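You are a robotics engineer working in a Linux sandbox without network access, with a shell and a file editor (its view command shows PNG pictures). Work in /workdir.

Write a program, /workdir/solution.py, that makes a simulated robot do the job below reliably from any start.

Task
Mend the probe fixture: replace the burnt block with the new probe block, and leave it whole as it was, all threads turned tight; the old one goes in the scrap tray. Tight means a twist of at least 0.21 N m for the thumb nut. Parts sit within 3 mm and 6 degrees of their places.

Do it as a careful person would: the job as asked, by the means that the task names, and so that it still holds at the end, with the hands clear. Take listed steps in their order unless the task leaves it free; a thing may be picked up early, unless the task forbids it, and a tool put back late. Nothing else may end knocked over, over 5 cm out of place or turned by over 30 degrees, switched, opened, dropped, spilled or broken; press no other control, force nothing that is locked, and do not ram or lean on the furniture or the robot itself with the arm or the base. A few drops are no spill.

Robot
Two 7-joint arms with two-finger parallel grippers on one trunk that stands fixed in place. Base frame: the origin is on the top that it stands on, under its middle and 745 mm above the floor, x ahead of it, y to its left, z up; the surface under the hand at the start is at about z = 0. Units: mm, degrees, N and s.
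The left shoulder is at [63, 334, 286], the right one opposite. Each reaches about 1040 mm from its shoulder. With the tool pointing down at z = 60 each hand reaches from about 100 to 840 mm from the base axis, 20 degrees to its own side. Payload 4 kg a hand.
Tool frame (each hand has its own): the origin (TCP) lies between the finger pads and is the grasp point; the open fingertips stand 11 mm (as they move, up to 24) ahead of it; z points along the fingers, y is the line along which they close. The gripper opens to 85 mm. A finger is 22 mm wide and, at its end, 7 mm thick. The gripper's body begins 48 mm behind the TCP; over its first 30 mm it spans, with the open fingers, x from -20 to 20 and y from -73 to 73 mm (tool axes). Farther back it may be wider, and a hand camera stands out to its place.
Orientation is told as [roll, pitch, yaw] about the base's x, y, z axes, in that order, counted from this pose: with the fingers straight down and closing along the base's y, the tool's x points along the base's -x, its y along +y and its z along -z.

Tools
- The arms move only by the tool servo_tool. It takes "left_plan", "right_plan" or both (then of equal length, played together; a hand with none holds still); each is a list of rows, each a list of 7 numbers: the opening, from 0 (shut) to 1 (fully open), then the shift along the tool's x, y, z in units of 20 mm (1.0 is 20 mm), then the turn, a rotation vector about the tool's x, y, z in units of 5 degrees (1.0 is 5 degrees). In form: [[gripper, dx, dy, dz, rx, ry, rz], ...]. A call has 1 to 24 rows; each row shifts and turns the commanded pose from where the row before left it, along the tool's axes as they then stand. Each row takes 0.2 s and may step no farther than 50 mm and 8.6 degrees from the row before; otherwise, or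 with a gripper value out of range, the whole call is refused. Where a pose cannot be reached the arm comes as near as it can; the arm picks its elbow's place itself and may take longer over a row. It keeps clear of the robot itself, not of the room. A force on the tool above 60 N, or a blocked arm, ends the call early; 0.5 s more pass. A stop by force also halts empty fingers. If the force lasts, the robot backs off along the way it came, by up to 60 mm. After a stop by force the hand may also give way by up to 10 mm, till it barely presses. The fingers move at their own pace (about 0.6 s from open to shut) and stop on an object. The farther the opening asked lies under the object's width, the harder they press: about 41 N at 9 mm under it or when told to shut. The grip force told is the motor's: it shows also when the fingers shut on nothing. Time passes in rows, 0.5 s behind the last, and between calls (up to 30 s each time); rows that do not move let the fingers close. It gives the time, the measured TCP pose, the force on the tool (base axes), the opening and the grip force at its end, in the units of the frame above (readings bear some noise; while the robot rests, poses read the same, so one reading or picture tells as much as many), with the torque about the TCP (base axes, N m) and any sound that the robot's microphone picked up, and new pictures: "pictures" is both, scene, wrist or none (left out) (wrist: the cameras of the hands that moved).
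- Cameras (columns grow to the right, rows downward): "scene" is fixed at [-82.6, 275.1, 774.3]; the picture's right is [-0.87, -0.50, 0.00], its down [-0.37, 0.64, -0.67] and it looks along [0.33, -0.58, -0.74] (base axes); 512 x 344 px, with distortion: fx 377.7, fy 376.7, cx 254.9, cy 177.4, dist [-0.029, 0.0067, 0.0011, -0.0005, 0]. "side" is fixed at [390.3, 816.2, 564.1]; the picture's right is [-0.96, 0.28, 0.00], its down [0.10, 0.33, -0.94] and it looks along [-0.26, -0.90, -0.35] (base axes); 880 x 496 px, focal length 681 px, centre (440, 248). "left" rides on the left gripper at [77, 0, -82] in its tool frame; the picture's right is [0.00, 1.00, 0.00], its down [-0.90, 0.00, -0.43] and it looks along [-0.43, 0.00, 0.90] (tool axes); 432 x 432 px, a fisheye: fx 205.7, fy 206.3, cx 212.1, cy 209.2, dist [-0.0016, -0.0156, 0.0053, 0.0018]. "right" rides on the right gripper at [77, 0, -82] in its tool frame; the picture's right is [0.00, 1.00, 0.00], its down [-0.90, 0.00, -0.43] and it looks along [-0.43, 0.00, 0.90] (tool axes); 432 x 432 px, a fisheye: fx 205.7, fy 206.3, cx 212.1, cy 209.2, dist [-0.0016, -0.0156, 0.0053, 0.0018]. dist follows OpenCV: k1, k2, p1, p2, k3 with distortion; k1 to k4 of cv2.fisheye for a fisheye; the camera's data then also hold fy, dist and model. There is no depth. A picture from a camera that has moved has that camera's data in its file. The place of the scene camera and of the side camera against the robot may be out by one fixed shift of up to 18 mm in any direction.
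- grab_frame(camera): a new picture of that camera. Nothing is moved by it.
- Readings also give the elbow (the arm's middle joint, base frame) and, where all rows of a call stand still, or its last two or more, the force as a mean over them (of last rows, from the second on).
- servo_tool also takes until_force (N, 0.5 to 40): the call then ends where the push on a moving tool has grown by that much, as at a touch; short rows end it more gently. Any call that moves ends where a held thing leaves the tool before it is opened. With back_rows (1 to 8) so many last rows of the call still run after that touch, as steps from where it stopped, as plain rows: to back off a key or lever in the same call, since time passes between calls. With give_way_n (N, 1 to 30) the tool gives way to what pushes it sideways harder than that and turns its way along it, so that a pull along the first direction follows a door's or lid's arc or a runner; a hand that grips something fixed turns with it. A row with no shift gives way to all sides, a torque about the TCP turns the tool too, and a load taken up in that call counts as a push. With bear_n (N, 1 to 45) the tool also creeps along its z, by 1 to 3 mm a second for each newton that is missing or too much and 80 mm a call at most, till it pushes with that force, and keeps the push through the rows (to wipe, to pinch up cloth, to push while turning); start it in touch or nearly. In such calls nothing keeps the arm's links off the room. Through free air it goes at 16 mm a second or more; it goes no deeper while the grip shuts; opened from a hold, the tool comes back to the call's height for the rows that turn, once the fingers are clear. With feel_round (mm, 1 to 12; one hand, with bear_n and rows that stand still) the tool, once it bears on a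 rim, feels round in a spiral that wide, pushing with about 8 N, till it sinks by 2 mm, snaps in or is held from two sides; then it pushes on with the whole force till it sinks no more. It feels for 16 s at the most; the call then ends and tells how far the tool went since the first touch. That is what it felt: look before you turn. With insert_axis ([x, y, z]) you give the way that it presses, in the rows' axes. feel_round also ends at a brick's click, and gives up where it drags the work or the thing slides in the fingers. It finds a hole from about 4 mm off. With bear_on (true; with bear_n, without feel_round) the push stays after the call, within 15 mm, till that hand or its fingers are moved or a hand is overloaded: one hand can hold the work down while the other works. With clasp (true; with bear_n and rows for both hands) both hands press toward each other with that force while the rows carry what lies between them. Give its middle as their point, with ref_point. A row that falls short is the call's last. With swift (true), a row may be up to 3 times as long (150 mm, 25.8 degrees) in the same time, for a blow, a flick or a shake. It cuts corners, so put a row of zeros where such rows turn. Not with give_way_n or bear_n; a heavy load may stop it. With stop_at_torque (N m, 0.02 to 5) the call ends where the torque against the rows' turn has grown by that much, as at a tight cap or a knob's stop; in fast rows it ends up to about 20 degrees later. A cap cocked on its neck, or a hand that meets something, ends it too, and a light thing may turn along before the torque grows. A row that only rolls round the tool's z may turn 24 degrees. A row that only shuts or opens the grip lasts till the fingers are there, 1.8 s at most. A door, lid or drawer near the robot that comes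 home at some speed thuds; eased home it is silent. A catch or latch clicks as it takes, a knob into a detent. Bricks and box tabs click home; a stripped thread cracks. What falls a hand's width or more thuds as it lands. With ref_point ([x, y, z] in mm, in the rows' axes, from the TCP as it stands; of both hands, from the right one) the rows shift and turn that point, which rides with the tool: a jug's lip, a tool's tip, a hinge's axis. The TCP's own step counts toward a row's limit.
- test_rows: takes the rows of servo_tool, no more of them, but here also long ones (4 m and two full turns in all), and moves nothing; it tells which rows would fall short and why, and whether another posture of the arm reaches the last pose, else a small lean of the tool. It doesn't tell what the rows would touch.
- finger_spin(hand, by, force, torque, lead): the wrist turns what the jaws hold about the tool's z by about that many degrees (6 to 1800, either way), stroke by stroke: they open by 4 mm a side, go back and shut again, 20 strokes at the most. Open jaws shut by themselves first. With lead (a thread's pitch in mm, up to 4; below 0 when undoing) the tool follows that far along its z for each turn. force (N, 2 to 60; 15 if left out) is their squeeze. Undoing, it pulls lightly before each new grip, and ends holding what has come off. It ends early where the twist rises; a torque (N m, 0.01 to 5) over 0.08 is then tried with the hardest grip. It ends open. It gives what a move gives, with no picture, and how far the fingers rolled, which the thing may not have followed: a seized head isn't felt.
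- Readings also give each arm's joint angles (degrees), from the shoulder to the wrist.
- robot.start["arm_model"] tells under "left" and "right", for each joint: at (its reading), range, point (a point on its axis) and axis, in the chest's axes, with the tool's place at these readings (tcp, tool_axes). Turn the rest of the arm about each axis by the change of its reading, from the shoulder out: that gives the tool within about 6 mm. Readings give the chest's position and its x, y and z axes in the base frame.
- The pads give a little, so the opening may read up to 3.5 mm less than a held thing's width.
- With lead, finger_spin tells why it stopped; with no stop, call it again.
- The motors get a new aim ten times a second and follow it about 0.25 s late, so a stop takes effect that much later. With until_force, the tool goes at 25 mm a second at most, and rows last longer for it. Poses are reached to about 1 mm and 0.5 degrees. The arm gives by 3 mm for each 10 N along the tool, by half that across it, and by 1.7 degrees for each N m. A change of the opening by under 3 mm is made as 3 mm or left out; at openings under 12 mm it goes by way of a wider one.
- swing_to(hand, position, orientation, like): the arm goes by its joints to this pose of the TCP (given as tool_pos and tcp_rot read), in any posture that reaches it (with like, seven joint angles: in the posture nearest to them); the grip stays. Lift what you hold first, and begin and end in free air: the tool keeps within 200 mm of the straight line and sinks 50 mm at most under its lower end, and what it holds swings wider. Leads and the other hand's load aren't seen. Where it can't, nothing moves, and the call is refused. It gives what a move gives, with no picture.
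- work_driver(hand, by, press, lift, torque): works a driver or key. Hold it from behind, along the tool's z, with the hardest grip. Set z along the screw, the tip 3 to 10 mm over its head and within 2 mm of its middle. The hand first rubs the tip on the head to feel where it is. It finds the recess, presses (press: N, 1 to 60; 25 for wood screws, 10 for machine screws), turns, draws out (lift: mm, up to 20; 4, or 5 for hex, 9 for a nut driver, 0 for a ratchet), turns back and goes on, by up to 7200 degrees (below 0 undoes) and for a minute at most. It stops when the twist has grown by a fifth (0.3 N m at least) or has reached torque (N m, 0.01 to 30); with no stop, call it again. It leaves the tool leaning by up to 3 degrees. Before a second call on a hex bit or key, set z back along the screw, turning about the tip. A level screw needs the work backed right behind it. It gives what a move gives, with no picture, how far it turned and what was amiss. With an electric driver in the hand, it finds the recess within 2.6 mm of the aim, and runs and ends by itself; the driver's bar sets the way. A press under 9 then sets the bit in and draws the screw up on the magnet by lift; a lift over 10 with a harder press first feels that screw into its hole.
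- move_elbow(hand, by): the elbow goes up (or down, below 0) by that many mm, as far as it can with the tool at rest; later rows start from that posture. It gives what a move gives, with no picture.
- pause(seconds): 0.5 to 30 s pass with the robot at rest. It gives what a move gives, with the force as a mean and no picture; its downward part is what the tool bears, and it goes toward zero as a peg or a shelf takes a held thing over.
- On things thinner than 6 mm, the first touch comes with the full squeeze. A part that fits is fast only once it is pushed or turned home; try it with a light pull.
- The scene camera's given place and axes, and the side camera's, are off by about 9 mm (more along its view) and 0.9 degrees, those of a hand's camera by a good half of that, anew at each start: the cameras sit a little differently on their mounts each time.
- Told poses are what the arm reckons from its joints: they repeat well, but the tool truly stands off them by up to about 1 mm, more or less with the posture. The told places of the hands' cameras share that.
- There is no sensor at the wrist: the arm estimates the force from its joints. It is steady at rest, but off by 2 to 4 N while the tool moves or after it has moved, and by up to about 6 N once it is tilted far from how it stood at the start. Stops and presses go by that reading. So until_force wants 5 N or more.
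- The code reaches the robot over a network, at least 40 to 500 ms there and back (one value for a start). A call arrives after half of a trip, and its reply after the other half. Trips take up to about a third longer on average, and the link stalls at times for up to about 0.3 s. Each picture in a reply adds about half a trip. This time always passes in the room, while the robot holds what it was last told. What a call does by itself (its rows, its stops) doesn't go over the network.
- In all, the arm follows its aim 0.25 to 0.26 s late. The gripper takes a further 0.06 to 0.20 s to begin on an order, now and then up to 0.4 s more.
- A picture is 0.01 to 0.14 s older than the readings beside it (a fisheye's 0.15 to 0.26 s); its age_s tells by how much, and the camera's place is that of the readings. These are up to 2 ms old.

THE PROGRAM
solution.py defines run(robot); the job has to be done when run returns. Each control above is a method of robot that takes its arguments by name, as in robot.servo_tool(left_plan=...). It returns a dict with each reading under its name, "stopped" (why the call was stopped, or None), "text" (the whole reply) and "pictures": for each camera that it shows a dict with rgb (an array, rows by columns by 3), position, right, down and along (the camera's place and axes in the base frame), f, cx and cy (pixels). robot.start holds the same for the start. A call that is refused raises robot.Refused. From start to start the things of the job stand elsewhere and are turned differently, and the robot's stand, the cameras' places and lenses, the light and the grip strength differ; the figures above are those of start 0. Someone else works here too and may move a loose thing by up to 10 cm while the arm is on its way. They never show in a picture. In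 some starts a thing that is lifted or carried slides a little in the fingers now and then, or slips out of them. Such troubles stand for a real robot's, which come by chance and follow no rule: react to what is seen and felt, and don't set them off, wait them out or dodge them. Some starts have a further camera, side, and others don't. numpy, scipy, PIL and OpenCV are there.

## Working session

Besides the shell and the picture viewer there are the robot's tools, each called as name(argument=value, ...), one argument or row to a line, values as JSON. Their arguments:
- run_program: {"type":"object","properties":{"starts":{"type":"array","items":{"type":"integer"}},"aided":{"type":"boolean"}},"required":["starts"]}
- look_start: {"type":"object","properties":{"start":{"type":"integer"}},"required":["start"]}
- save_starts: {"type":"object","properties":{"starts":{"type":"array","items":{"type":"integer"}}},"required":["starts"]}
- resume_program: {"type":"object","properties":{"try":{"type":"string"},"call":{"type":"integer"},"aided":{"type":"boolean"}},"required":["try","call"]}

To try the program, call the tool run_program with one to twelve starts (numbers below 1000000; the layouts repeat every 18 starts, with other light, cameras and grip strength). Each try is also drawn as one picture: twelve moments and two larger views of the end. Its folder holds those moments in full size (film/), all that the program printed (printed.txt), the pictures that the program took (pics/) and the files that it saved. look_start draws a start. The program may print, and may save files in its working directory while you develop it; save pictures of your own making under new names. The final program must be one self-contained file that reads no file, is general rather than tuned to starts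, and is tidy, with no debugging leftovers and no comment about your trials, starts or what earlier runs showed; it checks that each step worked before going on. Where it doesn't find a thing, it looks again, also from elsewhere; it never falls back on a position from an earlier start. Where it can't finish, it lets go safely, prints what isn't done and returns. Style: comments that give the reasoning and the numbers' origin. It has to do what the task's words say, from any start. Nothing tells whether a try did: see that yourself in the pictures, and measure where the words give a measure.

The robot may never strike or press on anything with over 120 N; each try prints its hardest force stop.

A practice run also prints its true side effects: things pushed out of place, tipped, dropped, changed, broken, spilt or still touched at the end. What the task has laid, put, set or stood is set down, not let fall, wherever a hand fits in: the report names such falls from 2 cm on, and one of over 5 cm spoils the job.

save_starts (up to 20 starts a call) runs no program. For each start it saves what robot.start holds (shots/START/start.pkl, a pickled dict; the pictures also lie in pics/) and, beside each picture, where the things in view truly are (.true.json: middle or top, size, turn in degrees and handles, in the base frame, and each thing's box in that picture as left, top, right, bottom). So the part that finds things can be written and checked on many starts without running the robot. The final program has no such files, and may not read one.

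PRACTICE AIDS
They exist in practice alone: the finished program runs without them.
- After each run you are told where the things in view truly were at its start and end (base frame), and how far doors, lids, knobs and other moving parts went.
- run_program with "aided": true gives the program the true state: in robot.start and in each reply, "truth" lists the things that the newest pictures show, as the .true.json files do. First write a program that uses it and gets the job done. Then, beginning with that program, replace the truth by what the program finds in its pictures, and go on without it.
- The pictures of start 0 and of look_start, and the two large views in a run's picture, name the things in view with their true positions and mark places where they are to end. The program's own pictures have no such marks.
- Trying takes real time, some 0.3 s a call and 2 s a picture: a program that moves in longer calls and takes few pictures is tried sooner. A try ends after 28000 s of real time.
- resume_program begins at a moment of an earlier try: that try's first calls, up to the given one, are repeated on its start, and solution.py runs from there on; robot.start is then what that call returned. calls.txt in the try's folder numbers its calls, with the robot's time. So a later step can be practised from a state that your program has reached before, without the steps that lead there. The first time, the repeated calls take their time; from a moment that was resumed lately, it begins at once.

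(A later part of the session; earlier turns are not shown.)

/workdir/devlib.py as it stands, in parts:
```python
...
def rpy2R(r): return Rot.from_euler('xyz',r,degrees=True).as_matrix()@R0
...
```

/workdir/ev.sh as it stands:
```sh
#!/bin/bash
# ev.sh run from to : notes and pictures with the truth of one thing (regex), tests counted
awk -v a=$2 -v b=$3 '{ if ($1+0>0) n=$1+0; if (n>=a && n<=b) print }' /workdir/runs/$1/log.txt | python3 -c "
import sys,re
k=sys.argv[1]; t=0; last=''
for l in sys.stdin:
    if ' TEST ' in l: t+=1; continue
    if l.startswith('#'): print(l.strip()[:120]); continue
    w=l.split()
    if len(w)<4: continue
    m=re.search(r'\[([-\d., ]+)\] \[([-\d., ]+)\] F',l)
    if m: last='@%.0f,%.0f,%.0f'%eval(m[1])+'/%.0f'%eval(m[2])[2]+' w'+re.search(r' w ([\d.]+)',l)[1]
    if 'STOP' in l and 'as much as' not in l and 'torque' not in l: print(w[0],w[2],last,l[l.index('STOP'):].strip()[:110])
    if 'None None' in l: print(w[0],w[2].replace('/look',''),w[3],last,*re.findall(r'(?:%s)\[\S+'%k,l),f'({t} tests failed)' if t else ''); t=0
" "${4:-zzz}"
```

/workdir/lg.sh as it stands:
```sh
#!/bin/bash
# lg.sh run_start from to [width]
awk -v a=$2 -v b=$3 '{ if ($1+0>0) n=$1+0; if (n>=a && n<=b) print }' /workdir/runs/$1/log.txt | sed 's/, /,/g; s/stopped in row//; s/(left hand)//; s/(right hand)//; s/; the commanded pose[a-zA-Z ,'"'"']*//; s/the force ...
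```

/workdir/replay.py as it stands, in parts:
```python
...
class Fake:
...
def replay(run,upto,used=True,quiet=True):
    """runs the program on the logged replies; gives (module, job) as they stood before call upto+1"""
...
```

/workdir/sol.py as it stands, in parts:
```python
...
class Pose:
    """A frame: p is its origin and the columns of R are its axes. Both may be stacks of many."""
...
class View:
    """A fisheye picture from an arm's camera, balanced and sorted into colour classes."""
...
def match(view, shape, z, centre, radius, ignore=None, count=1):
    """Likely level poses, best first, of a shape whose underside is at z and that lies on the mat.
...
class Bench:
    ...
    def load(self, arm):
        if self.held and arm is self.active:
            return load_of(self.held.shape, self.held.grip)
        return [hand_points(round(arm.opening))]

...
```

run_program(
  starts=[1,9,6,7,3,5,8,14],
  aided=true,
)

```text
start 1: the program ran to its end; ended at 920 s after 530 calls; force stops 0; side effects: none; picture: runs/028_start1/film.png
truly, at the start (base frame, mm): probe block middle [152.0, 46.0, 15.0], turned 51.0 degrees; guide plate middle [177.0, -265.0, 45.0], turned -90.0 degrees; thumb nut middle [177.0, -203.0, 58.0], turned -90.0 degrees; thumb nut middle [177.0, -327.0, 58.0], turned -90.0 degrees; burnt block middle [177.0, -265.0, 39.0], turned -90.0 degrees; scrap tray top [129.0, -573.0, 4.0], turned -62.0 degrees; leaflet middle [371.0, -310.0, 133.0], turned -81.0 degrees; small probe carton middle [547.0, 155.0, 50.0], turned -86.0 degrees; small pin carton middle [537.0, -765.0, 50.0], turned -89.0 degrees
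truly, at the end (base frame, mm): probe block middle [152.0, 46.0, 15.0], turned 51.0 degrees; guide plate middle [54.0, -152.0, 5.0], turned -98.0 degrees; thumb nut middle [256.0, 24.0, 8.0], turned -90.0 degrees; thumb nut middle [202.0, -93.0, 8.0], turned 151.0 degrees; burnt block middle [129.0, -89.0, 15.0], turned -134.0 degrees; scrap tray top [129.0, -573.0, 4.0], turned -62.0 degrees; leaflet middle [371.0, -310.0, 133.0], turned -81.0 degrees
burnt ['the burnt block could not be brought to the mat']
[101] thumb nut: stopped in row 1 (left hand): the held thing left the tool; the commanded pose is now the measured 
sim 919.9 real 602 injected 0

start 9: the program ran to its end; ended at 1159 s after 699 calls; force stops 0; side effects: none; picture: runs/028_start9/film.png
truly, at the start (base frame, mm): probe block middle [73.0, 166.0, 15.0], turned 47.0 degrees; guide plate middle [127.0, -15.0, 45.0], turned -90.0 degrees; thumb nut middle [127.0, 47.0, 58.0], turned -90.0 degrees; thumb nut middle [127.0, -77.0, 58.0], turned -90.0 degrees; burnt block middle [127.0, -15.0, 39.0], turned -90.0 degrees; scrap tray top [212.0, -315.0, 4.0], turned -103.0 degrees; small pin carton middle [487.0, -515.0, 50.0], turned -89.0 degrees; leaflet middle [346.0, 55.0, 133.0], turned -103.0 degrees; scrap tray middle [212.0, -315.0, 20.0], turned -103.0 degrees
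truly, at the end (base frame, mm): probe block middle [73.0, 166.0, 15.0], turned 47.0 degrees; guide plate middle [-32.0, -153.0, 5.0], turned -90.0 degrees; thumb nut middle [32.0, -169.0, 8.0], turned -143.0 degrees; thumb nut middle [113.0, -185.0, 8.0], turned -150.0 degrees; burnt block middle [213.0, 143.0, 15.0], turned -86.0 degrees; scrap tray top [212.0, -315.0, 4.0], turned -103.0 degrees; scrap tray middle [212.0, -315.0, 20.0], turned -103.0 degrees; small pin carton middle [487.0, -515.0, 50.0], turned -89.0 degrees
burnt ['the burnt block could not be brought to the mat']

sim 1158.8 real 780 injected 0

start 6: the program ran to its end; ended at 1230 s after 836 calls; force stops 0; side effects: none; picture: runs/028_start6/film.png
truly, at the start (base frame, mm): probe block middle [195.0, -42.0, 15.0], turned 168.0 degrees; guide plate middle [177.0, -265.0, 45.0], turned -90.0 degrees; thumb nut middle [177.0, -203.0, 58.0], turned -90.0 degrees; thumb nut middle [177.0, -327.0, 58.0], turned -90.0 degrees; burnt block middle [177.0, -265.0, 39.0], turned -90.0 degrees; scrap tray top [124.0, -571.0, 4.0], turned -89.0 degrees; small pin carton middle [537.0, -765.0, 50.0], turned -89.0 degrees; leaflet middle [458.0, -246.0, 133.0], turned -88.0 degrees; small probe carton middle [547.0, 155.0, 50.0], turned -86.0 degrees; scrap tray middle [124.0, -571.0, 20.0], turned -89.0 degrees
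truly, at the end (base frame, mm): probe block middle [241.0, 40.0, 15.0], turned -120.0 degrees; guide plate middle [65.0, -152.0, 5.0], turned -105.0 degrees; thumb nut middle [319.0, -105.0, 8.0], turned -108.0 degrees; thumb nut middle [308.0, -227.0, 8.0], turned 175.0 degrees; burnt block middle [124.0, -571.0, 19.0], turned -89.0 degrees; scrap tray top [124.0, -571.0, 4.0], turned -89.0 degrees; leaflet middle [385.0, 565.0, 133.0], turned -90.0 degrees; small probe carton middle [547.0, 155.0, 50.0], turned -86.0 degrees
fresh [47, 49, 111, 44, 177, 110, 54]
[160] burnt block: stopped in row 9 (left hand): the held thing left the tool; the commanded pose is now the measure
[658] probe block: the arm fell short.
sim 1230.4 real 796 injected 0

start 7: the program ran to its end; ended at 1082 s after 715 calls; force stops 0; side effects: none; picture: runs/028_start7/film.png
truly, at the start (base frame, mm): probe block middle [61.0, -188.0, 15.0], turned 51.0 degrees; guide plate middle [177.0, -265.0, 45.0], turned -90.0 degrees; thumb nut middle [177.0, -203.0, 58.0], turned -90.0 degrees; thumb nut middle [177.0, -327.0, 58.0], turned -90.0 degrees; burnt block middle [177.0, -265.0, 39.0], turned -90.0 degrees; scrap tray top [152.0, -532.0, 4.0], turned -67.0 degrees; small pin carton middle [537.0, -765.0, 50.0], turned -89.0 degrees; leaflet middle [386.0, -303.0, 133.0], turned -94.0 degrees; small probe carton middle [547.0, 155.0, 50.0], turned -86.0 degrees; scrap tray middle [152.0, -532.0, 20.0], turned -67.0 degrees
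truly, at the end (base frame, mm): probe block middle [31.0, -184.0, 15.0], turned 75.0 degrees; guide plate middle [366.0, 72.0, 5.0], turned -60.0 degrees; thumb nut middle [206.0, -25.0, 8.0], turned -106.0 degrees; thumb nut middle [185.0, -89.0, 8.0], turned 171.0 degrees; burnt block middle [153.0, -535.0, 19.0], turned 113.0 degrees; scrap tray top [152.0, -532.0, 4.0], turned -67.0 degrees; long red sleeve middle [165.0, 329.0, 20.0], turned -90.0 degrees; long red sleeve middle [165.0, 361.0, 20.0], turned -90.0 degrees; long red sleeve middle [129.0, 329.0, 20.0], turned -90.0 degrees; long red sleeve middle [129.0, 361.0, 20.0], turned -90.0 degrees; leaflet middle [386.0, 565.0, 133.0], turned -90.0 degrees; small probe carton middle [547.0, 155.0, 50.0], turned -86.0 degrees
fresh [53, 17, 60, 237, 43, 17, 51]
[249] probe block: stopped in row 2 (left hand): the held thing left the tool; the commanded pose is now the measure
sim 1081.5 real 714 injected 0

start 3: the program ran to its end; ended at 1191 s after 830 calls; force stops 0; side effects: none; picture: runs/028_start3/film.png
truly, at the start (base frame, mm): probe block middle [94.0, -112.0, 15.0], turned 10.0 degrees; guide plate middle [177.0, -265.0, 45.0], turned -90.0 degrees; thumb nut middle [177.0, -203.0, 58.0], turned -90.0 degrees; thumb nut middle [177.0, -327.0, 58.0], turned -90.0 degrees; burnt block middle [177.0, -265.0, 39.0], turned -90.0 degrees; scrap tray top [117.0, -540.0, 4.0], turned -69.0 degrees; leaflet middle [404.0, -191.0, 133.0], turned -109.0 degrees; small probe carton middle [547.0, 155.0, 50.0], turned -86.0 degrees; small pin carton middle [537.0, -765.0, 50.0], turned -89.0 degrees
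truly, at the end (base frame, mm): probe block middle [94.0, -112.0, 15.0], turned 10.0 degrees; guide plate middle [177.0, -265.0, 45.0], turned -90.0 degrees; thumb nut middle [265.0, -90.0, 15.0], turned 58.0 degrees; thumb nut middle [177.0, -327.0, 58.0], turned -90.0 degrees; burnt block middle [177.0, -265.0, 39.0], turned -90.0 degrees; scrap tray top [117.0, -540.0, 4.0], turned -69.0 degrees; long red sleeve middle [165.0, 361.0, 20.0], turned -90.0 degrees; long red sleeve middle [129.0, 329.0, 20.0], turned -90.0 degrees; long red sleeve middle [129.0, 361.0, 20.0], turned -90.0 degrees; leaflet middle [388.0, 564.0, 133.0], turned -90.0 degrees; small probe carton middle [547.0, 155.0, 50.0], turned -86.0 degrees
nut2 [52, 53, 52, 40, 'loop']
[259] Trouble stopped in row 22 (left hand): the arm was blocked (upper arm on something outside); the commanded pos
[283] Trouble stopped in row 5 (left hand): the held thing left the tool; the commanded pose is now the measured one
[825] Trouble swing_to was refused: it found no way there; nothing moved
sim 1190.9 real 717 injected 0

start 5: the program ran to its end; ended at 689 s after 390 calls; force stops 0; side effects: none; picture: runs/028_start5/film.png
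truly, at the start (base frame, mm): probe block middle [161.0, -26.0, 15.0], turned -169.0 degrees; guide plate middle [177.0, -265.0, 45.0], turned -90.0 degrees; thumb nut middle [177.0, -203.0, 58.0], turned -90.0 degrees; thumb nut middle [177.0, -327.0, 58.0], turned -90.0 degrees; burnt block middle [177.0, -265.0, 39.0], turned -90.0 degrees; scrap tray top [162.0, -571.0, 4.0], turned -89.0 degrees; small probe carton middle [547.0, 155.0, 50.0], turned -86.0 degrees; leaflet middle [366.0, -341.0, 133.0], turned -85.0 degrees; small pin carton middle [537.0, -765.0, 50.0], turned -89.0 degrees; scrap tray middle [162.0, -571.0, 20.0], turned -89.0 degrees
truly, at the end (base frame, mm): probe block middle [161.0, -26.0, 15.0], turned -169.0 degrees; guide plate middle [177.0, -265.0, 45.0], turned -90.0 degrees; thumb nut middle [177.0, -203.0, 58.0], turned -90.0 degrees; thumb nut middle [365.0, 10.0, 15.0], turned 15.0 degrees; burnt block middle [177.0, -265.0, 39.0], turned -90.0 degrees; scrap tray top [162.0, -571.0, 4.0], turned -89.0 degrees; long red sleeve middle [165.0, 329.0, 20.0], turned -90.0 degrees; long red sleeve middle [165.0, 361.0, 20.0], turned -90.0 degrees; long red sleeve middle [129.0, 329.0, 20.0], turned -90.0 degrees; long red sleeve middle [129.0, 361.0, 20.0], turned -90.0 degrees; leaflet middle [388.0, 564.0, 133.0], turned -89.0 degrees; small probe carton middle [547.0, 155.0, 50.0], turned -86.0 degrees
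nut [65, 64, 'loop']
[146] Trouble stopped in row 5 (left hand): the held thing left the tool; the commanded pose is now the measured one
[256] Trouble stopped in row 10 (left hand): the arm was blocked (upper arm on something outside); the commanded pos
sim 688.6 real 504 injected 0

start 8: the program ran to its end; ended at 530 s after 333 calls; force stops 0; side effects: none; picture: runs/028_start8/film.png
truly, at the start (base frame, mm): probe block middle [46.0, 114.0, 15.0], turned -166.0 degrees; guide plate middle [177.0, -65.0, 45.0], turned -90.0 degrees; thumb nut middle [177.0, -3.0, 58.0], turned -90.0 degrees; thumb nut middle [177.0, -127.0, 58.0], turned -90.0 degrees; burnt block middle [177.0, -65.0, 39.0], turned -90.0 degrees; scrap tray top [197.0, -371.0, 4.0], turned -95.0 degrees; small pin carton middle [537.0, -565.0, 50.0], turned -89.0 degrees; leaflet middle [372.0, 10.0, 133.0], turned -73.0 degrees; scrap tray middle [197.0, -371.0, 20.0], turned -95.0 degrees
truly, at the end (base frame, mm): probe block middle [46.0, 114.0, 15.0], turned -166.0 degrees; guide plate middle [177.0, -65.0, 45.0], turned -90.0 degrees; thumb nut middle [177.0, -3.0, 58.0], turned -90.0 degrees; thumb nut middle [71.0, -165.0, 8.0], turned -76.0 degrees; burnt block middle [177.0, -65.0, 39.0], turned -90.0 degrees; scrap tray top [197.0, -371.0, 4.0], turned -95.0 degrees; small probe carton middle [547.0, 355.0, 50.0], turned -86.0 degrees; leaflet middle [372.0, 11.0, 133.0], turned -73.0 degrees
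nut [35, 39, 15, 'loop']
[219] Trouble stopped in row 23 (left hand): the arm was blocked (upper arm on something outside); the commanded pos
sim 529.9 real 438 injected 0

start 14: the program ran to its end; ended at 3314 s after 2502 calls; force stops 0; side effects: none; picture: runs/028_start14/film.png
truly, at the start (base frame, mm): probe block middle [53.0, 207.0, 15.0], turned 138.0 degrees; guide plate middle [177.0, 135.0, 45.0], turned -90.0 degrees; thumb nut middle [177.0, 197.0, 58.0], turned -90.0 degrees; thumb nut middle [177.0, 73.0, 58.0], turned -90.0 degrees; burnt block middle [177.0, 135.0, 39.0], turned -90.0 degrees; scrap tray top [149.0, -130.0, 4.0], turned -87.0 degrees; leaflet middle [466.0, 73.0, 133.0], turned -81.0 degrees; small probe carton middle [547.0, 555.0, 50.0], turned -86.0 degrees; scrap tray middle [149.0, -130.0, 20.0], turned -87.0 degrees; long red sleeve middle [165.0, 729.0, 20.0], turned -90.0 degrees
truly, at the end (base frame, mm): probe block middle [53.0, 207.0, 15.0], turned 138.0 degrees; guide plate middle [177.0, 135.0, 45.0], turned -90.0 degrees; thumb nut middle [302.0, 193.0, 8.0], turned 176.0 degrees; thumb nut middle [177.0, 73.0, 58.0], turned -90.0 degrees; burnt block middle [177.0, 135.0, 39.0], turned -90.0 degrees; scrap tray top [149.0, -130.0, 4.0], turned -87.0 degrees; scrap tray middle [149.0, -130.0, 20.0], turned -87.0 degrees; small pin carton middle [537.0, -365.0, 50.0], turned -89.0 degrees; leaflet middle [466.0, 73.0, 133.0], turned -81.0 degrees
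nut2 [52, 21, 'loop']
[69] Trouble stopped in row 2 (right hand): the held thing left the tool; the commanded pose is now the measured on
[220] Trouble no hand can get at the thumb nut
[538] Trouble stopped in row 7 (right hand): the arm was blocked (forearm on something outside); the commanded pose 
[1010] Trouble no hand can get at the thumb nut
[1072] Trouble no hand can get at the thumb nut
[2379] Trouble the thumb nut is nowhere to be seen
sim 3313.8 real 1746 injected 0
```

```bash
cd /workdir && cat > sm.sh <<'EOF'
#!/bin/bash
# sm.sh run from to thing : one line per examination / action
./ev.sh $1 $2 $3 "$4" | python3 -c "
import sys,re
last=''
for l in sys.stdin:
    l=l.rstrip()
    if re.match(r'#\. (depth|faces|fixture|between|flipped|grip)',l): continue
    if 'search/watch' in l and 'STOP' not in l: last=l; continue
    if l.startswith('#. locate') and last:
        w=last.split(); print(w[0],w[2],' '.join(w[5:])[:70],'=>',l[10:].replace('burnt block','').replace('probe block','').replace('guide plate','')); last=''; continue
    print(re.sub(' +',' ',l)[:140])
"
EOF
chmod +x sm.sh; grep -n DROP runs/028_start1/log.txt; ./sm.sh 028_start1 160 330 burnt | head -40; grep -c shove runs/028_start1/log.txt
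```

```text
184:#. DROP 0 [ 172. -167.  102.]
163 set_aside/measure_grip l @382,75,39/135 w40.0 burnt[385,71,26]-45/0
168 set_aside l @380,75,52/135 w62.4 burnt[384,71,15]-45/0
#. remeasure burnt block 1.0 [0.1 0. ]
## The burnt block is on the mat.
172 pick l @382,74,61/135 w62.4 burnt[384,71,15]-45/0
#. remeasure burnt block 1.0 [0.2 0. ]
175 pick l @382,75,26/135 w62.4 burnt[384,71,15]-45/0
#. DROP 0 [ 172. -167. 102.]
197 l burnt[96,-194,15]-116/180 =>  [  96.6 -195.    13.5] 64 9 0.99 0.98 0.0
216 l burnt[102,-187,15]-117/180 =>  [ 103.2 -188.5   12.7] 63 11 0.91 0.98 0.0
235 l burnt[104,-187,15]-116/180 =>  [ 103.8 -188.6   13.9] 64 7 0.92 0.98 0.0
254 l burnt[106,-186,15]-115/180 =>  [ 105.3 -188.5   13.8] 65 9 0.92 0.97 0.0
273 l burnt[119,-181,15]-96/180 =>  [ 117.8 -181.7   15.2] 83 4 0.85 0.97 0.0
#. review thumb nut [ 177. -105. 0.] [200. -93. 0.]
300 l burnt[119,-182,15]-93/180 =>  [ 119.9 -180.3   14.3] 86 10 0.86 0.97 0.0
327 l burnt[115,-166,15]-83/180 =>  [ 114.7 -166.1   14.2] 96 2 0.86 0.98 0.0
73
```

```bash
cd /workdir && ./lg.sh 028_start3 256 259 170; ./lg.sh 028_start5 253 256 170; ./lg.sh 028_start8 216 219 170;  ./lg.sh 028_start14 535 538 170; python3 - <<'EOF'
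import replay
for run,n in (('028_start3',259),('028_start5',256),('028_start8',219),('028_start14',538)):
    r=replay.Fake(run,10**9); rep=r.R[n-1][1]; h='right' if run.endswith('14') else 'left'
    print(run,rep[h+'_joint angles'],rep[h+'_elbow'],rep[h+'_tool_pos'],rep[h+'_wrist_force'])
EOF
```

```text
256 515.4 pick/stand_up/follow l 7  [225.9,-29.6,48.6] [-0.2,43.6,75.0] F [0.7,1.0,0.7] Tz 0.1 w 41.2  
257 517.6 pick/stand_up/feel_to l 6 {'until_force': 9.0} [225.6,-29.9,27.0] [0.0,43.6,75.1] F [0.8,-0.8,0.0] Tz -0.04 w 41.2  
258 519.4 pick/stand_up/grip l 2  [225.8,-29.8,27.3] [0.5,43.9,75.4] F [1.8,-1.0,-0.1] Tz -0.19 w 30.0  
259 525.4 pick/stand_up/follow l 24  [234.8,-27.1,53.4] [33.8,-27.7,-158.5] F [1.7,0.1,-0.1] Tz -0.22 w 30.0 STOP  22 : the arm was blocked (upper arm on something outsid
## Trouble  22 : the arm was blocked (upper arm on something outside)
253 428.4 pick/stand_up/follow l 7  [303.0,3.3,49.3] [0.0,43.9,89.9] F [-1.5,0.2,2.3] Tz 0.12 w 40.7  
254 430.3 pick/stand_up/feel_to l 6 {'until_force': 9.0} [301.7,2.6,27.1] [0.0,43.9,89.9] F [0.2,1.5,2.3] Tz 0.17 w 40.7  
255 431.5 pick/stand_up/grip l 2  [301.5,2.7,27.1] [0.0,43.9,89.9] F [-0.2,0.9,1.7] Tz 0.2 w 29.9  
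256 434.8 pick/stand_up/follow l 24  [311.9,7.4,54.0] [32.5,29.9,144.5] F [0.3,0.7,1.2] Tz -0.05 w 29.9 STOP  10 : the arm was blocked (upper arm on something outside)
## Trouble  10 : the arm was blocked (upper arm on something outside)
216 377.4 pick/stand_up/follow l 7  [20.0,-143.0,49.0] [-0.4,43.9,60.0] F [0.9,-0.8,-1.9] Tz -0.19 w 41.6  
217 379.2 pick/stand_up/feel_to l 6 {'until_force': 9.0} [19.9,-143.4,27.2] [-0.3,43.9,60.0] F [0.9,-2.1,0.6] Tz -0.27 w 41.6  
218 380.3 pick/stand_up/grip l 2  [19.8,-143.3,27.2] [-0.3,43.9,60.1] F [0.8,-2.2,1.0] Tz -0.27 w 29.2  
219 386.3 pick/stand_up/follow l 24  [28.8,-147.8,55.9] [29.9,-33.8,-163.3] F [1.9,-0.4,-3.1] Tz -0.22 w 29.2 STOP  23 : the arm was blocked (upper arm on something outsi
## Trouble  23 : the arm was blocked (upper arm on something outside)
535 908.4 search/watch/follow r 17  [30.8,-163.9,199.6] [-0.1,-0.1,-90.0] F [-0.3,3.2,0.5] Tz 0.12 w 41.0  
536 908.4 search/watch/look/look r 0  None None F None Tz 0 w None   probe[53,207,15]138/0 guide[177,135,45]-90/0 thumb[294,169,15]165/90 thumb[177,73,58]-90/0 burnt[177,
#. locate [ -53.2 -341.7   17.3] 124 -0.29 0.0 0.0
#. fitted [(0.12,13,16),(0.0,8,56),(0.12,22,11),(0.0,12,56)]
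538 913.1 search/use/retire/follow r 15  [121.4,-184.5,270.8] [-0.3,0.2,-126.6] F [-1.1,3.0,0.2] Tz 0.26 w 41.0 STOP  7 : the arm was blocked (forearm on something outsid
## Trouble  7 : the arm was blocked (forearm on something outside)
028_start3 [-11.7, 82.8, -78.7, 138.5, -61.5, -39.6, 9.5] [466.0, 425.0, 345.0] [234.8, -27.1, 53.4] [1.7, 0.1, -0.1]
028_start5 [-21.4, 83.5, -79.0, 139.2, -55.9, -43.2, 91.0] [444.9, 492.0, 339.8] [311.9, 7.4, 54.0] [0.3, 0.7, 1.2]
028_start8 [30.9, 81.9, -77.6, 134.1, -46.0, -50.4, -30.4] [422.0, 125.2, 351.1] [28.8, -147.8, 55.9] [1.9, -0.4, -3.1]
028_start14 [-15.8, 42.9, -135.0, 127.5, 29.0, 86.1, -76.6] [328.0, -422.9, 597.0] [121.4, -184.5, 270.8] [-1.1, 3.0, 0.2]
```

```bash
cd /workdir && cat > elb.py <<'EOF'
import sys,replay,re
run,a,b=sys.argv[1],int(sys.argv[2]),int(sys.argv[3])
r=replay.Fake(run,10**9); L={}
for l in open(f'runs/{run}/log.txt'):
    w=l.split()
    if w and w[0].isdigit() and len(w)>3 and 'TEST' not in l: L[int(w[0])]=w
for n in range(a,b+1):
    if n in L and L[n][5]!='None':
        h={'l':'left','r':'right'}[L[n][3]]; rep=r.R[n-1][1]
        print(n,L[n][2][-22:],[round(x) for x in rep[h+'_joint angles']],[round(x) for x in rep[h+'_elbow']],[round(x) for x in rep[h+'_tool_pos']],[round(x) for x in rep[h+'_tcp_rot']],(rep['stopped'] or '')[28:60])
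EOF
python3 elb.py 028_start3 250 264; echo; python3 elb.py 028_start5 247 257; echo; python3 elb.py 028_start8 210 219; python3 - <<'EOF'
import glob,replay,re
# elbow minima over all whole runs
for d in sorted(glob.glob('/workdir/runs/02[478]_*')):
    run=d.split('/')[-1]; r=replay.Fake(run,10**9); L={}
    for l in open(d+'/log.txt'):
        w=l.split()
        if w and w[0].isdigit() and len(w)>3 and 'TEST' not in l: L[int(w[0])]=w
    z=[(rep[h+'_elbow'][2],L[i+1][2][-18:]) for i,(nm,rep) in enumerate(r.R) if nm=='servo_tool' and i+1 in L for h in [{'l':'left','r':'right'}[L[i+1][3]]] if 'stand_up' not in L[i+1][2]]
    print(run[2:],round(min(z)[0]),min(z)[1],sum(x<400 for x,_ in z),end=' | ')
EOF
```

```text
250 set_aside/let_go/grip [86, 42, 30, 114, -37, 35, -1] [84, 50, 599] [224, -41, 26] [0, -1, 150] 
251 set_aside/rise/follow [88, 39, 33, 114, -34, 38, -3] [75, 65, 613] [224, -41, 51] [0, -1, 150] 
254 pick/stand_up/follow [74, 32, 13, 115, -12, 34, 52] [126, 115, 641] [227, -29, 70] [0, 0, 75] 
256 pick/stand_up/follow [-4, 64, -56, 139, -19, -19, 98] [435, 363, 473] [226, -30, 49] [0, 44, 75] 
257 pick/stand_up/feel_to [-3, 68, -54, 139, -16, -22, 99] [449, 358, 445] [226, -30, 27] [0, 44, 75] 
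258 pick/stand_up/grip [-3, 69, -54, 138, -16, -21, 99] [449, 361, 443] [226, -30, 27] [0, 44, 75] 
259 pick/stand_up/follow [-12, 83, -79, 138, -62, -40, 10] [466, 425, 345] [235, -27, 53] [34, -28, -158] ): the arm was blocked (upper ar
260 back_off/rise/follow [-12, 83, -79, 138, -62, -40, 10] [466, 425, 345] [235, -27, 54] [34, -28, -158] 

247 set_aside/let_go/grip [29, 46, -40, 113, -129, -39, 78] [327, 188, 578] [303, -8, 26] [0, 2, -180] 
248 set_aside/rise/follow [27, 44, -43, 112, -132, -42, 80] [321, 204, 591] [303, -8, 51] [0, 2, -180] 
251 pick/stand_up/follow [13, 54, -66, 111, -120, -59, 162] [391, 263, 537] [304, 4, 70] [0, 0, 90] 
253 pick/stand_up/follow [-20, 78, -72, 139, -48, -34, 128] [443, 479, 378] [303, 3, 49] [0, 44, 90] 
254 pick/stand_up/feel_to [-19, 82, -69, 139, -44, -36, 128] [449, 477, 349] [302, 3, 27] [0, 44, 90] 
255 pick/stand_up/grip [-19, 82, -69, 139, -44, -36, 128] [449, 477, 349] [302, 3, 27] [0, 44, 90] 
256 pick/stand_up/follow [-21, 84, -79, 139, -56, -43, 91] [445, 492, 340] [312, 7, 54] [32, 30, 144] ): the arm was blocked (upper ar
257 back_off/rise/follow [-21, 84, -79, 139, -56, -43, 91] [445, 492, 340] [312, 7, 54] [32, 30, 144] 

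210 set_aside/let_go/grip [106, 45, 17, 100, -19, 38, 12] [-16, 42, 583] [15, -152, 26] [0, 0, 90] 
211 set_aside/rise/follow [106, 42, 18, 99, -18, 41, 11] [-15, 57, 597] [16, -151, 51] [0, 0, 90] 
214 pick/stand_up/follow [100, 39, 9, 99, -9, 42, 33] [17, 68, 612] [22, -143, 70] [0, 0, 60] 
216 pick/stand_up/follow [45, 56, -45, 135, -3, -31, 58] [312, 89, 522] [20, -143, 49] [0, 44, 60] 
217 pick/stand_up/feel_to [46, 61, -43, 134, -1, -34, 59] [319, 73, 496] [20, -143, 27] [0, 44, 60] 
218 pick/stand_up/grip [46, 61, -43, 134, -1, -34, 59] [319, 73, 496] [20, -143, 27] [0, 44, 60] 
219 pick/stand_up/follow [31, 82, -78, 134, -46, -50, -30] [422, 125, 351] [29, -148, 56] [30, -34, -163] ): the arm was blocked (upper ar
4_start0 379 me/screw_on/stroke 33 | 4_start1 431 me/screw_on/stroke 0 | 4_start2 419 lower_onto/feel_to 0 | 4_start3 443 back_off/grip 0 | 4_start4 410 pick/feel_to 0 | 4_start5 432 me/screw_on/stroke 0 | 4_start8 467 lower_onto/feel_to 0 | 4_start9 474 lower_onto/feel_to 0 | Traceback (most recent call last):
  File "<stdin>", line 8, in <module>
KeyError: '6'
```

```bash
cd /workdir && python3 elb.py 028_start14 526 538; grep -n DROP runs/028_start{3,5,8,14}/log.txt | cut -c6-70 | tr '\n' ';'; echo; ./sm.sh 028_start5 225 390 thumb | sed 's/thumb\[177,-203,58\]-90\/0//' | head -42
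```

```text
527 search/watch/follow [28, 51, -127, 137, 40, 82, -18] [354, -190, 552] [42, -163, 205] [0, 0, -23] 
528 search/watch/follow [37, 56, -128, 137, 41, 86, -5] [343, -133, 527] [30, -164, 200] [0, 0, 0] 
531 search/watch/follow [-24, 16, -131, 137, 14, 54, -124] [153, -388, 692] [30, -164, 200] [0, 0, 173] 
532 search/watch/follow [-30, 14, -136, 137, 12, 54, -144] [139, -395, 694] [30, -164, 200] [0, 0, 150] 
535 search/watch/follow [11, 32, -119, 137, 31, 64, -59] [277, -304, 646] [31, -164, 200] [0, 0, -90] 
538 arch/use/retire/follow [-16, 43, -135, 128, 29, 86, -77] [328, -423, 597] [121, -184, 271] [0, 0, -127] ): the arm was blocked (forearm 
028_start3/log.txt:70:#. DROP 0 [ 176. -202.  105.];028_start3/log.txt:115:#. DROP 1 [ 177. -202.  105.];028_start3/log.txt:165:#. DROP 2 [ 177. -203.  104.];028_start3/log.txt:210:#. DROP 3 [ 177. -203.  125.];028_start5/log.txt:85:#. DROP 0 [ 176. -304.  106.];028_start5/log.txt:175:#. DROP 1 [ 177. -328.  124.];028_start8/log.txt:71:#. DROP 0 [ 193. -189.   66.];028_start8/log.txt:116:#. DROP 1 [ 177. -127.  106.];028_start8/log.txt:163:#. DROP 2 [ 177. -161.   92.];028_start14/log.txt:93:#. DROP 0 [178. 197. 104.];028_start14/log.txt:139:#. DROP 1 [258. 153.  64.];
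#. locate [ 180.8 -284. 45.6] 58 0.68 0.91 0.07
#. fitted [(0.5, 48, 12), (0.45, 47, 44), (0.9, 53, 6), (0.5, 46, 30)]
236 pick l @178,-276,106/-150 w52.4  thumb[182,-275,62]56/180 (8 tests failed)
#. remeasure thumb nut 1.0 [1.6 3.2]
244 set_aside/measure_grip l @304,-8,38/-180 w29.9  thumb[302,-7,20]26/176
249 set_aside l @303,-8,51/-180 w52.0  thumb[302,-8,8]26/180
#. remeasure thumb nut 1.0 [0.9 0.1]
## The thumb nut is on the mat.
252 pick/stand_up l @304,4,70/90 w40.7  thumb[302,-8,8]26/180
#. remeasure thumb nut 1.0 [1.4 0.6]
256 pick/stand_up/follow @312,7,54/144 w29.9 STOP stopped in row 10 (left hand): the arm was blocked (upper arm on something outside); the c
## Trouble stopped in row 10 (left hand): the arm was blocked (upper arm on something outside); the commanded pose is no
260 set_aside/measure_grip l @293,24,45/180 w29.9  thumb[303,24,26]116/180
265 set_aside l @293,23,52/180 w51.5  thumb[304,24,8]116/180
#. remeasure thumb nut 1.0 [0.3 0. ]
268 pick/stand_up l @292,27,70/165 w40.7  thumb[304,24,8]116/180
#. remeasure thumb nut 1.0 [0.2 0. ]
291 l  thumb[312,25,15]-105/90 => [319.6  23.3  14.7] 90 0.56 0.85 0.0
#. fitted [(0.12, 1, 6), (0.21, 19, 94), (0.12, 6, 6), (0.19, 16, 95)]
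310 l  thumb[338,21,8]-58/180 => [338.3  20.    1.2] 5 0.97 0.98 0.0
#. fitted [(0.74, -6, 2), (0.71, -6, 3), (1.0, -1, 2), (1.0, -1, 2)]
316 pick/stand_up r @327,23,70/165 w41.6  thumb[338,21,8]-58/180
#. remeasure thumb nut 1.0 [1.4 0.1]
338 r  thumb[343,17,15]75/90 => [352.4  14.4  15.2] 89 0.66 0.91 0.0
#. fitted [(0.05, 2, 25), (0.21, 15, 93), (0.07, 6, 26), (0.33, 15, 96)]
357 r  thumb[360,15,8]121/180 => [3.618e+02 1.470e+01 3.000e-01] 1 0.98 0.99 0.0
#. fitted [(0.57, -7, 2), (0.55, -7, 2), (0.95, -2, 2), (0.95, -2, 2)]
364 pick/stand_up l @358,25,70/105 w41.6  thumb[360,15,8]121/180
#. remeasure thumb nut 1.0 [0.8 0.3]
387 l  thumb[365,10,15]15/90 => [366.5   1.9  16. ] 96 0.5 0.87 0.0
#. fitted [(0.12, 0, 18), (0.31, 15, 93), (0.07, 3, 25), (0.5, 22, 78)]
```

```bash
cd /workdir && ./sm.sh 028_start14 160 420 thumb | sed 's/thumb\[177,73,58\]-90\/0//' | head -44
```

```text
182 r thumb[294,169,15]165/90  => [344.4 238.2  23.5] 107 0.63 0.0 0.0
#. fitted [(0.0, 11, 0), (0.24, 17, 89), (0.0, 17, 0), (0.24, 15, 75)]
192 r thumb[294,169,15]165/90  => [243.5 182.1 101.1] 90 0.02 0.02 0.04
#. fitted [(0.14, 89, 21), (0.11, 105, 94), (0.0, 96, 0), (0.14, 99, 96)]
202 r thumb[294,169,15]165/90  => [135.  216.   22.9] 73 -0.31 0.0 0.0
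#. fitted [(0.0, 18, 2), (0.0, 22, 69), (0.0, 19, 0), (0.18, 20, 88)]
214 r thumb[294,169,15]165/90  => [-36.2 110.   38.6] 109 -0.31 0.0 0.0
#. fitted [(0.11, 19, 3), (0.12, 33, 95), (0.12, 27, 11), (0.12, 38, 90)]
220 r thumb[294,169,15]165/90  => [500.5 495.6  14.3] 78 0.41 0.65 0.08
#. fitted [(0.0, 5, 0), (0.0, 16, 84), (0.0, 10, 0), (0.0, 17, 84)]
## Trouble no hand can get at the thumb nut
235 r thumb[294,169,15]165/90  => [356.6 242.2  16.7] 74 0.65 0.0 0.0
#. fitted [(0.0, 7, 0), (0.24, 15, 87), (0.0, 13, 0), (0.19, 14, 72)]
245 r thumb[294,169,15]165/90  => [135.1 233.   23.3] 111 -0.31 0.0 0.0
#. fitted [(0.0, 11, 6), (0.09, 16, 70), (0.0, 17, 3), (0.0, 19, 80)]
254 r thumb[294,169,15]165/90  => [-77.  147.9  77.6] 66 -0.36 0.0 0.0
#. fitted [(0.0, 69, 0), (0.0, 75, 66), (0.0, 75, 0), (0.0, 78, 66)]
277 r thumb[294,169,15]165/90  => [ 56.2 -19.1  77.1] 119 -0.2 0.17 0.0
#. fitted [(0.1, 72, 23), (0.14, 69, 63), (0.05, 71, 20), (0.0, 72, 61)]
289 r thumb[294,169,15]165/90  => [253.  184.5 104.5] 71 0.1 0.0 0.06
#. fitted [(0.18, 91, 20), (0.09, 97, 76), (0.25, 104, 27), (0.0, 101, 72)]
322 r thumb[294,169,15]165/90  (8 tests failed) => [ -71.5 -150.7   83.9] 49 -0.18 0.0 0.0
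#. fitted [(0.0, 77, 0), (0.0, 80, 49), (0.0, 82, 0), (0.0, 84, 49)]
331 r thumb[294,169,15]165/90  => [ 476.1 -384.8   21.8] 77 0.11 0.36 0.11
#. fitted [(0.0, 12, 0), (0.32, 23, 81), (0.0, 18, 0), (0.0, 21, 85)]
334 r thumb[294,169,15]165/90  => [ 540.6 -439.1   82.7] 31 0.0 0.0 0.0
#. fitted [(0.0, 76, 0), (0.0, 78, 31), (0.0, 82, 0), (0.0, 83, 31)]
351 r thumb[294,169,15]165/90  => [  39.9 -298.3   17.2] 113 0.07 0.0 0.0
#. fitted [(0.0, 4, 0), (0.0, 11, 67), (0.0, 10, 0), (0.0, 13, 67)]
364 r thumb[294,169,15]165/90  => [207.3 216.2  13.4] 72 -0.07 0.0 0.0
#. fitted [(0.12, 11, 30), (0.17, 10, 64), (0.13, 9, 22), (0.3, 7, 65)]
375 r thumb[294,169,15]165/90  => [181.3  77.6  57.1] 89 0.0 0.0 0.0
#. fitted [(0.95, 47, 6), (0.26, 58, 89), (0.71, 52, 2), (0.33, 57, 93)]
385 r thumb[294,169,15]165/90  => [ -50.7 -320.2   23. ] 127 -0.29 0.0 0.0
#. fitted [(0.09, 12, 15), (0.0, 13, 53), (0.11, 20, 14), (0.0, 17, 53)]
405 r thumb[294,169,15]165/90  (8 tests failed) => [  9.6 318.9  18.1] 119 -0.4 0.0 0.0
#. fitted [(0.0, 5, 0), (0.0, 10, 61), (0.0, 10, 0), (0.0, 13, 61)]
```

```bash
cd /workdir && cat > t11.py <<'EOF'
# t11.py run n... : the pictures of these calls, left as is and right with the class map
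import sys,pickle,numpy as np,cv2,replay,sol
from sol import *
from devlib import rpy2R
from PIL import Image
class A: pass
def getviews(run,ns):
    r=replay.Fake(run,10**9); rd=dict(r.start); out={}; arms={h:A() for h in('left','right')}
    for h,a in arms.items(): a.mount=pickle.load(open(f'/workdir/runs/{run}/mount.pkl','rb'))[h]; a.casts=[]
    for i,(name,rep) in enumerate(r.R[:max(ns)]):
        rd.update({k:v for k,v in rep.items() if v is not None})
        if name=='grab_frame' and (i+1 in ns or i<60):
            cam=list(rep['pictures'])[0]; a=arms[cam]; a.pose=Pose(rd[cam+'_tool_pos'],rpy2R(rd[cam+'_tcp_rot'])); a.width=rd[cam+'_grip_width']
            out[i+1]=View(rep['pictures'][cam],a); out[i+1].truth=rep.get('truth')
    return [out[n] for n in ns]
if __name__=='__main__':
    rows=[]
    for v in getviews(sys.argv[1],[int(x) for x in sys.argv[2:]]):
        im=v.lens['rgb']; c=(im*0.35).astype(np.uint8); c[v.bleached]=(120,120,255); c[v.classes['yellow']]=(255,200,0); rows.append(np.vstack([im,c]))
    Image.fromarray(np.hstack(rows)).save('/tmp/a.png')
EOF
./ev.sh 028_start14 160 182 thumb | sed 's/thumb\[177,73,58\]-90\/0//' | cut -c1-100
```

```text
172 search/watch r @291,162,216/-120 w41.0 thumb[294,169,15]165/90  
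175 search/watch r @225,169,154/-90 w41.0 thumb[294,169,15]165/90  
178 search/watch r @296,99,155/-180 w41.0 thumb[294,169,15]165/90  
182 search/watch r @295,239,155/0 w41.0 thumb[294,169,15]165/90  
#. locate [344.4 238.2  23.5] 107 0.63 0.0 0.0
#. fitted [(0.0, 11, 0), (0.24, 17, 89), (0.0, 17, 0), (0.24, 15, 75)]
```

```bash
cd /workdir && python3 t11.py 028_start14 172 175 178
```

```text
(no output)
```

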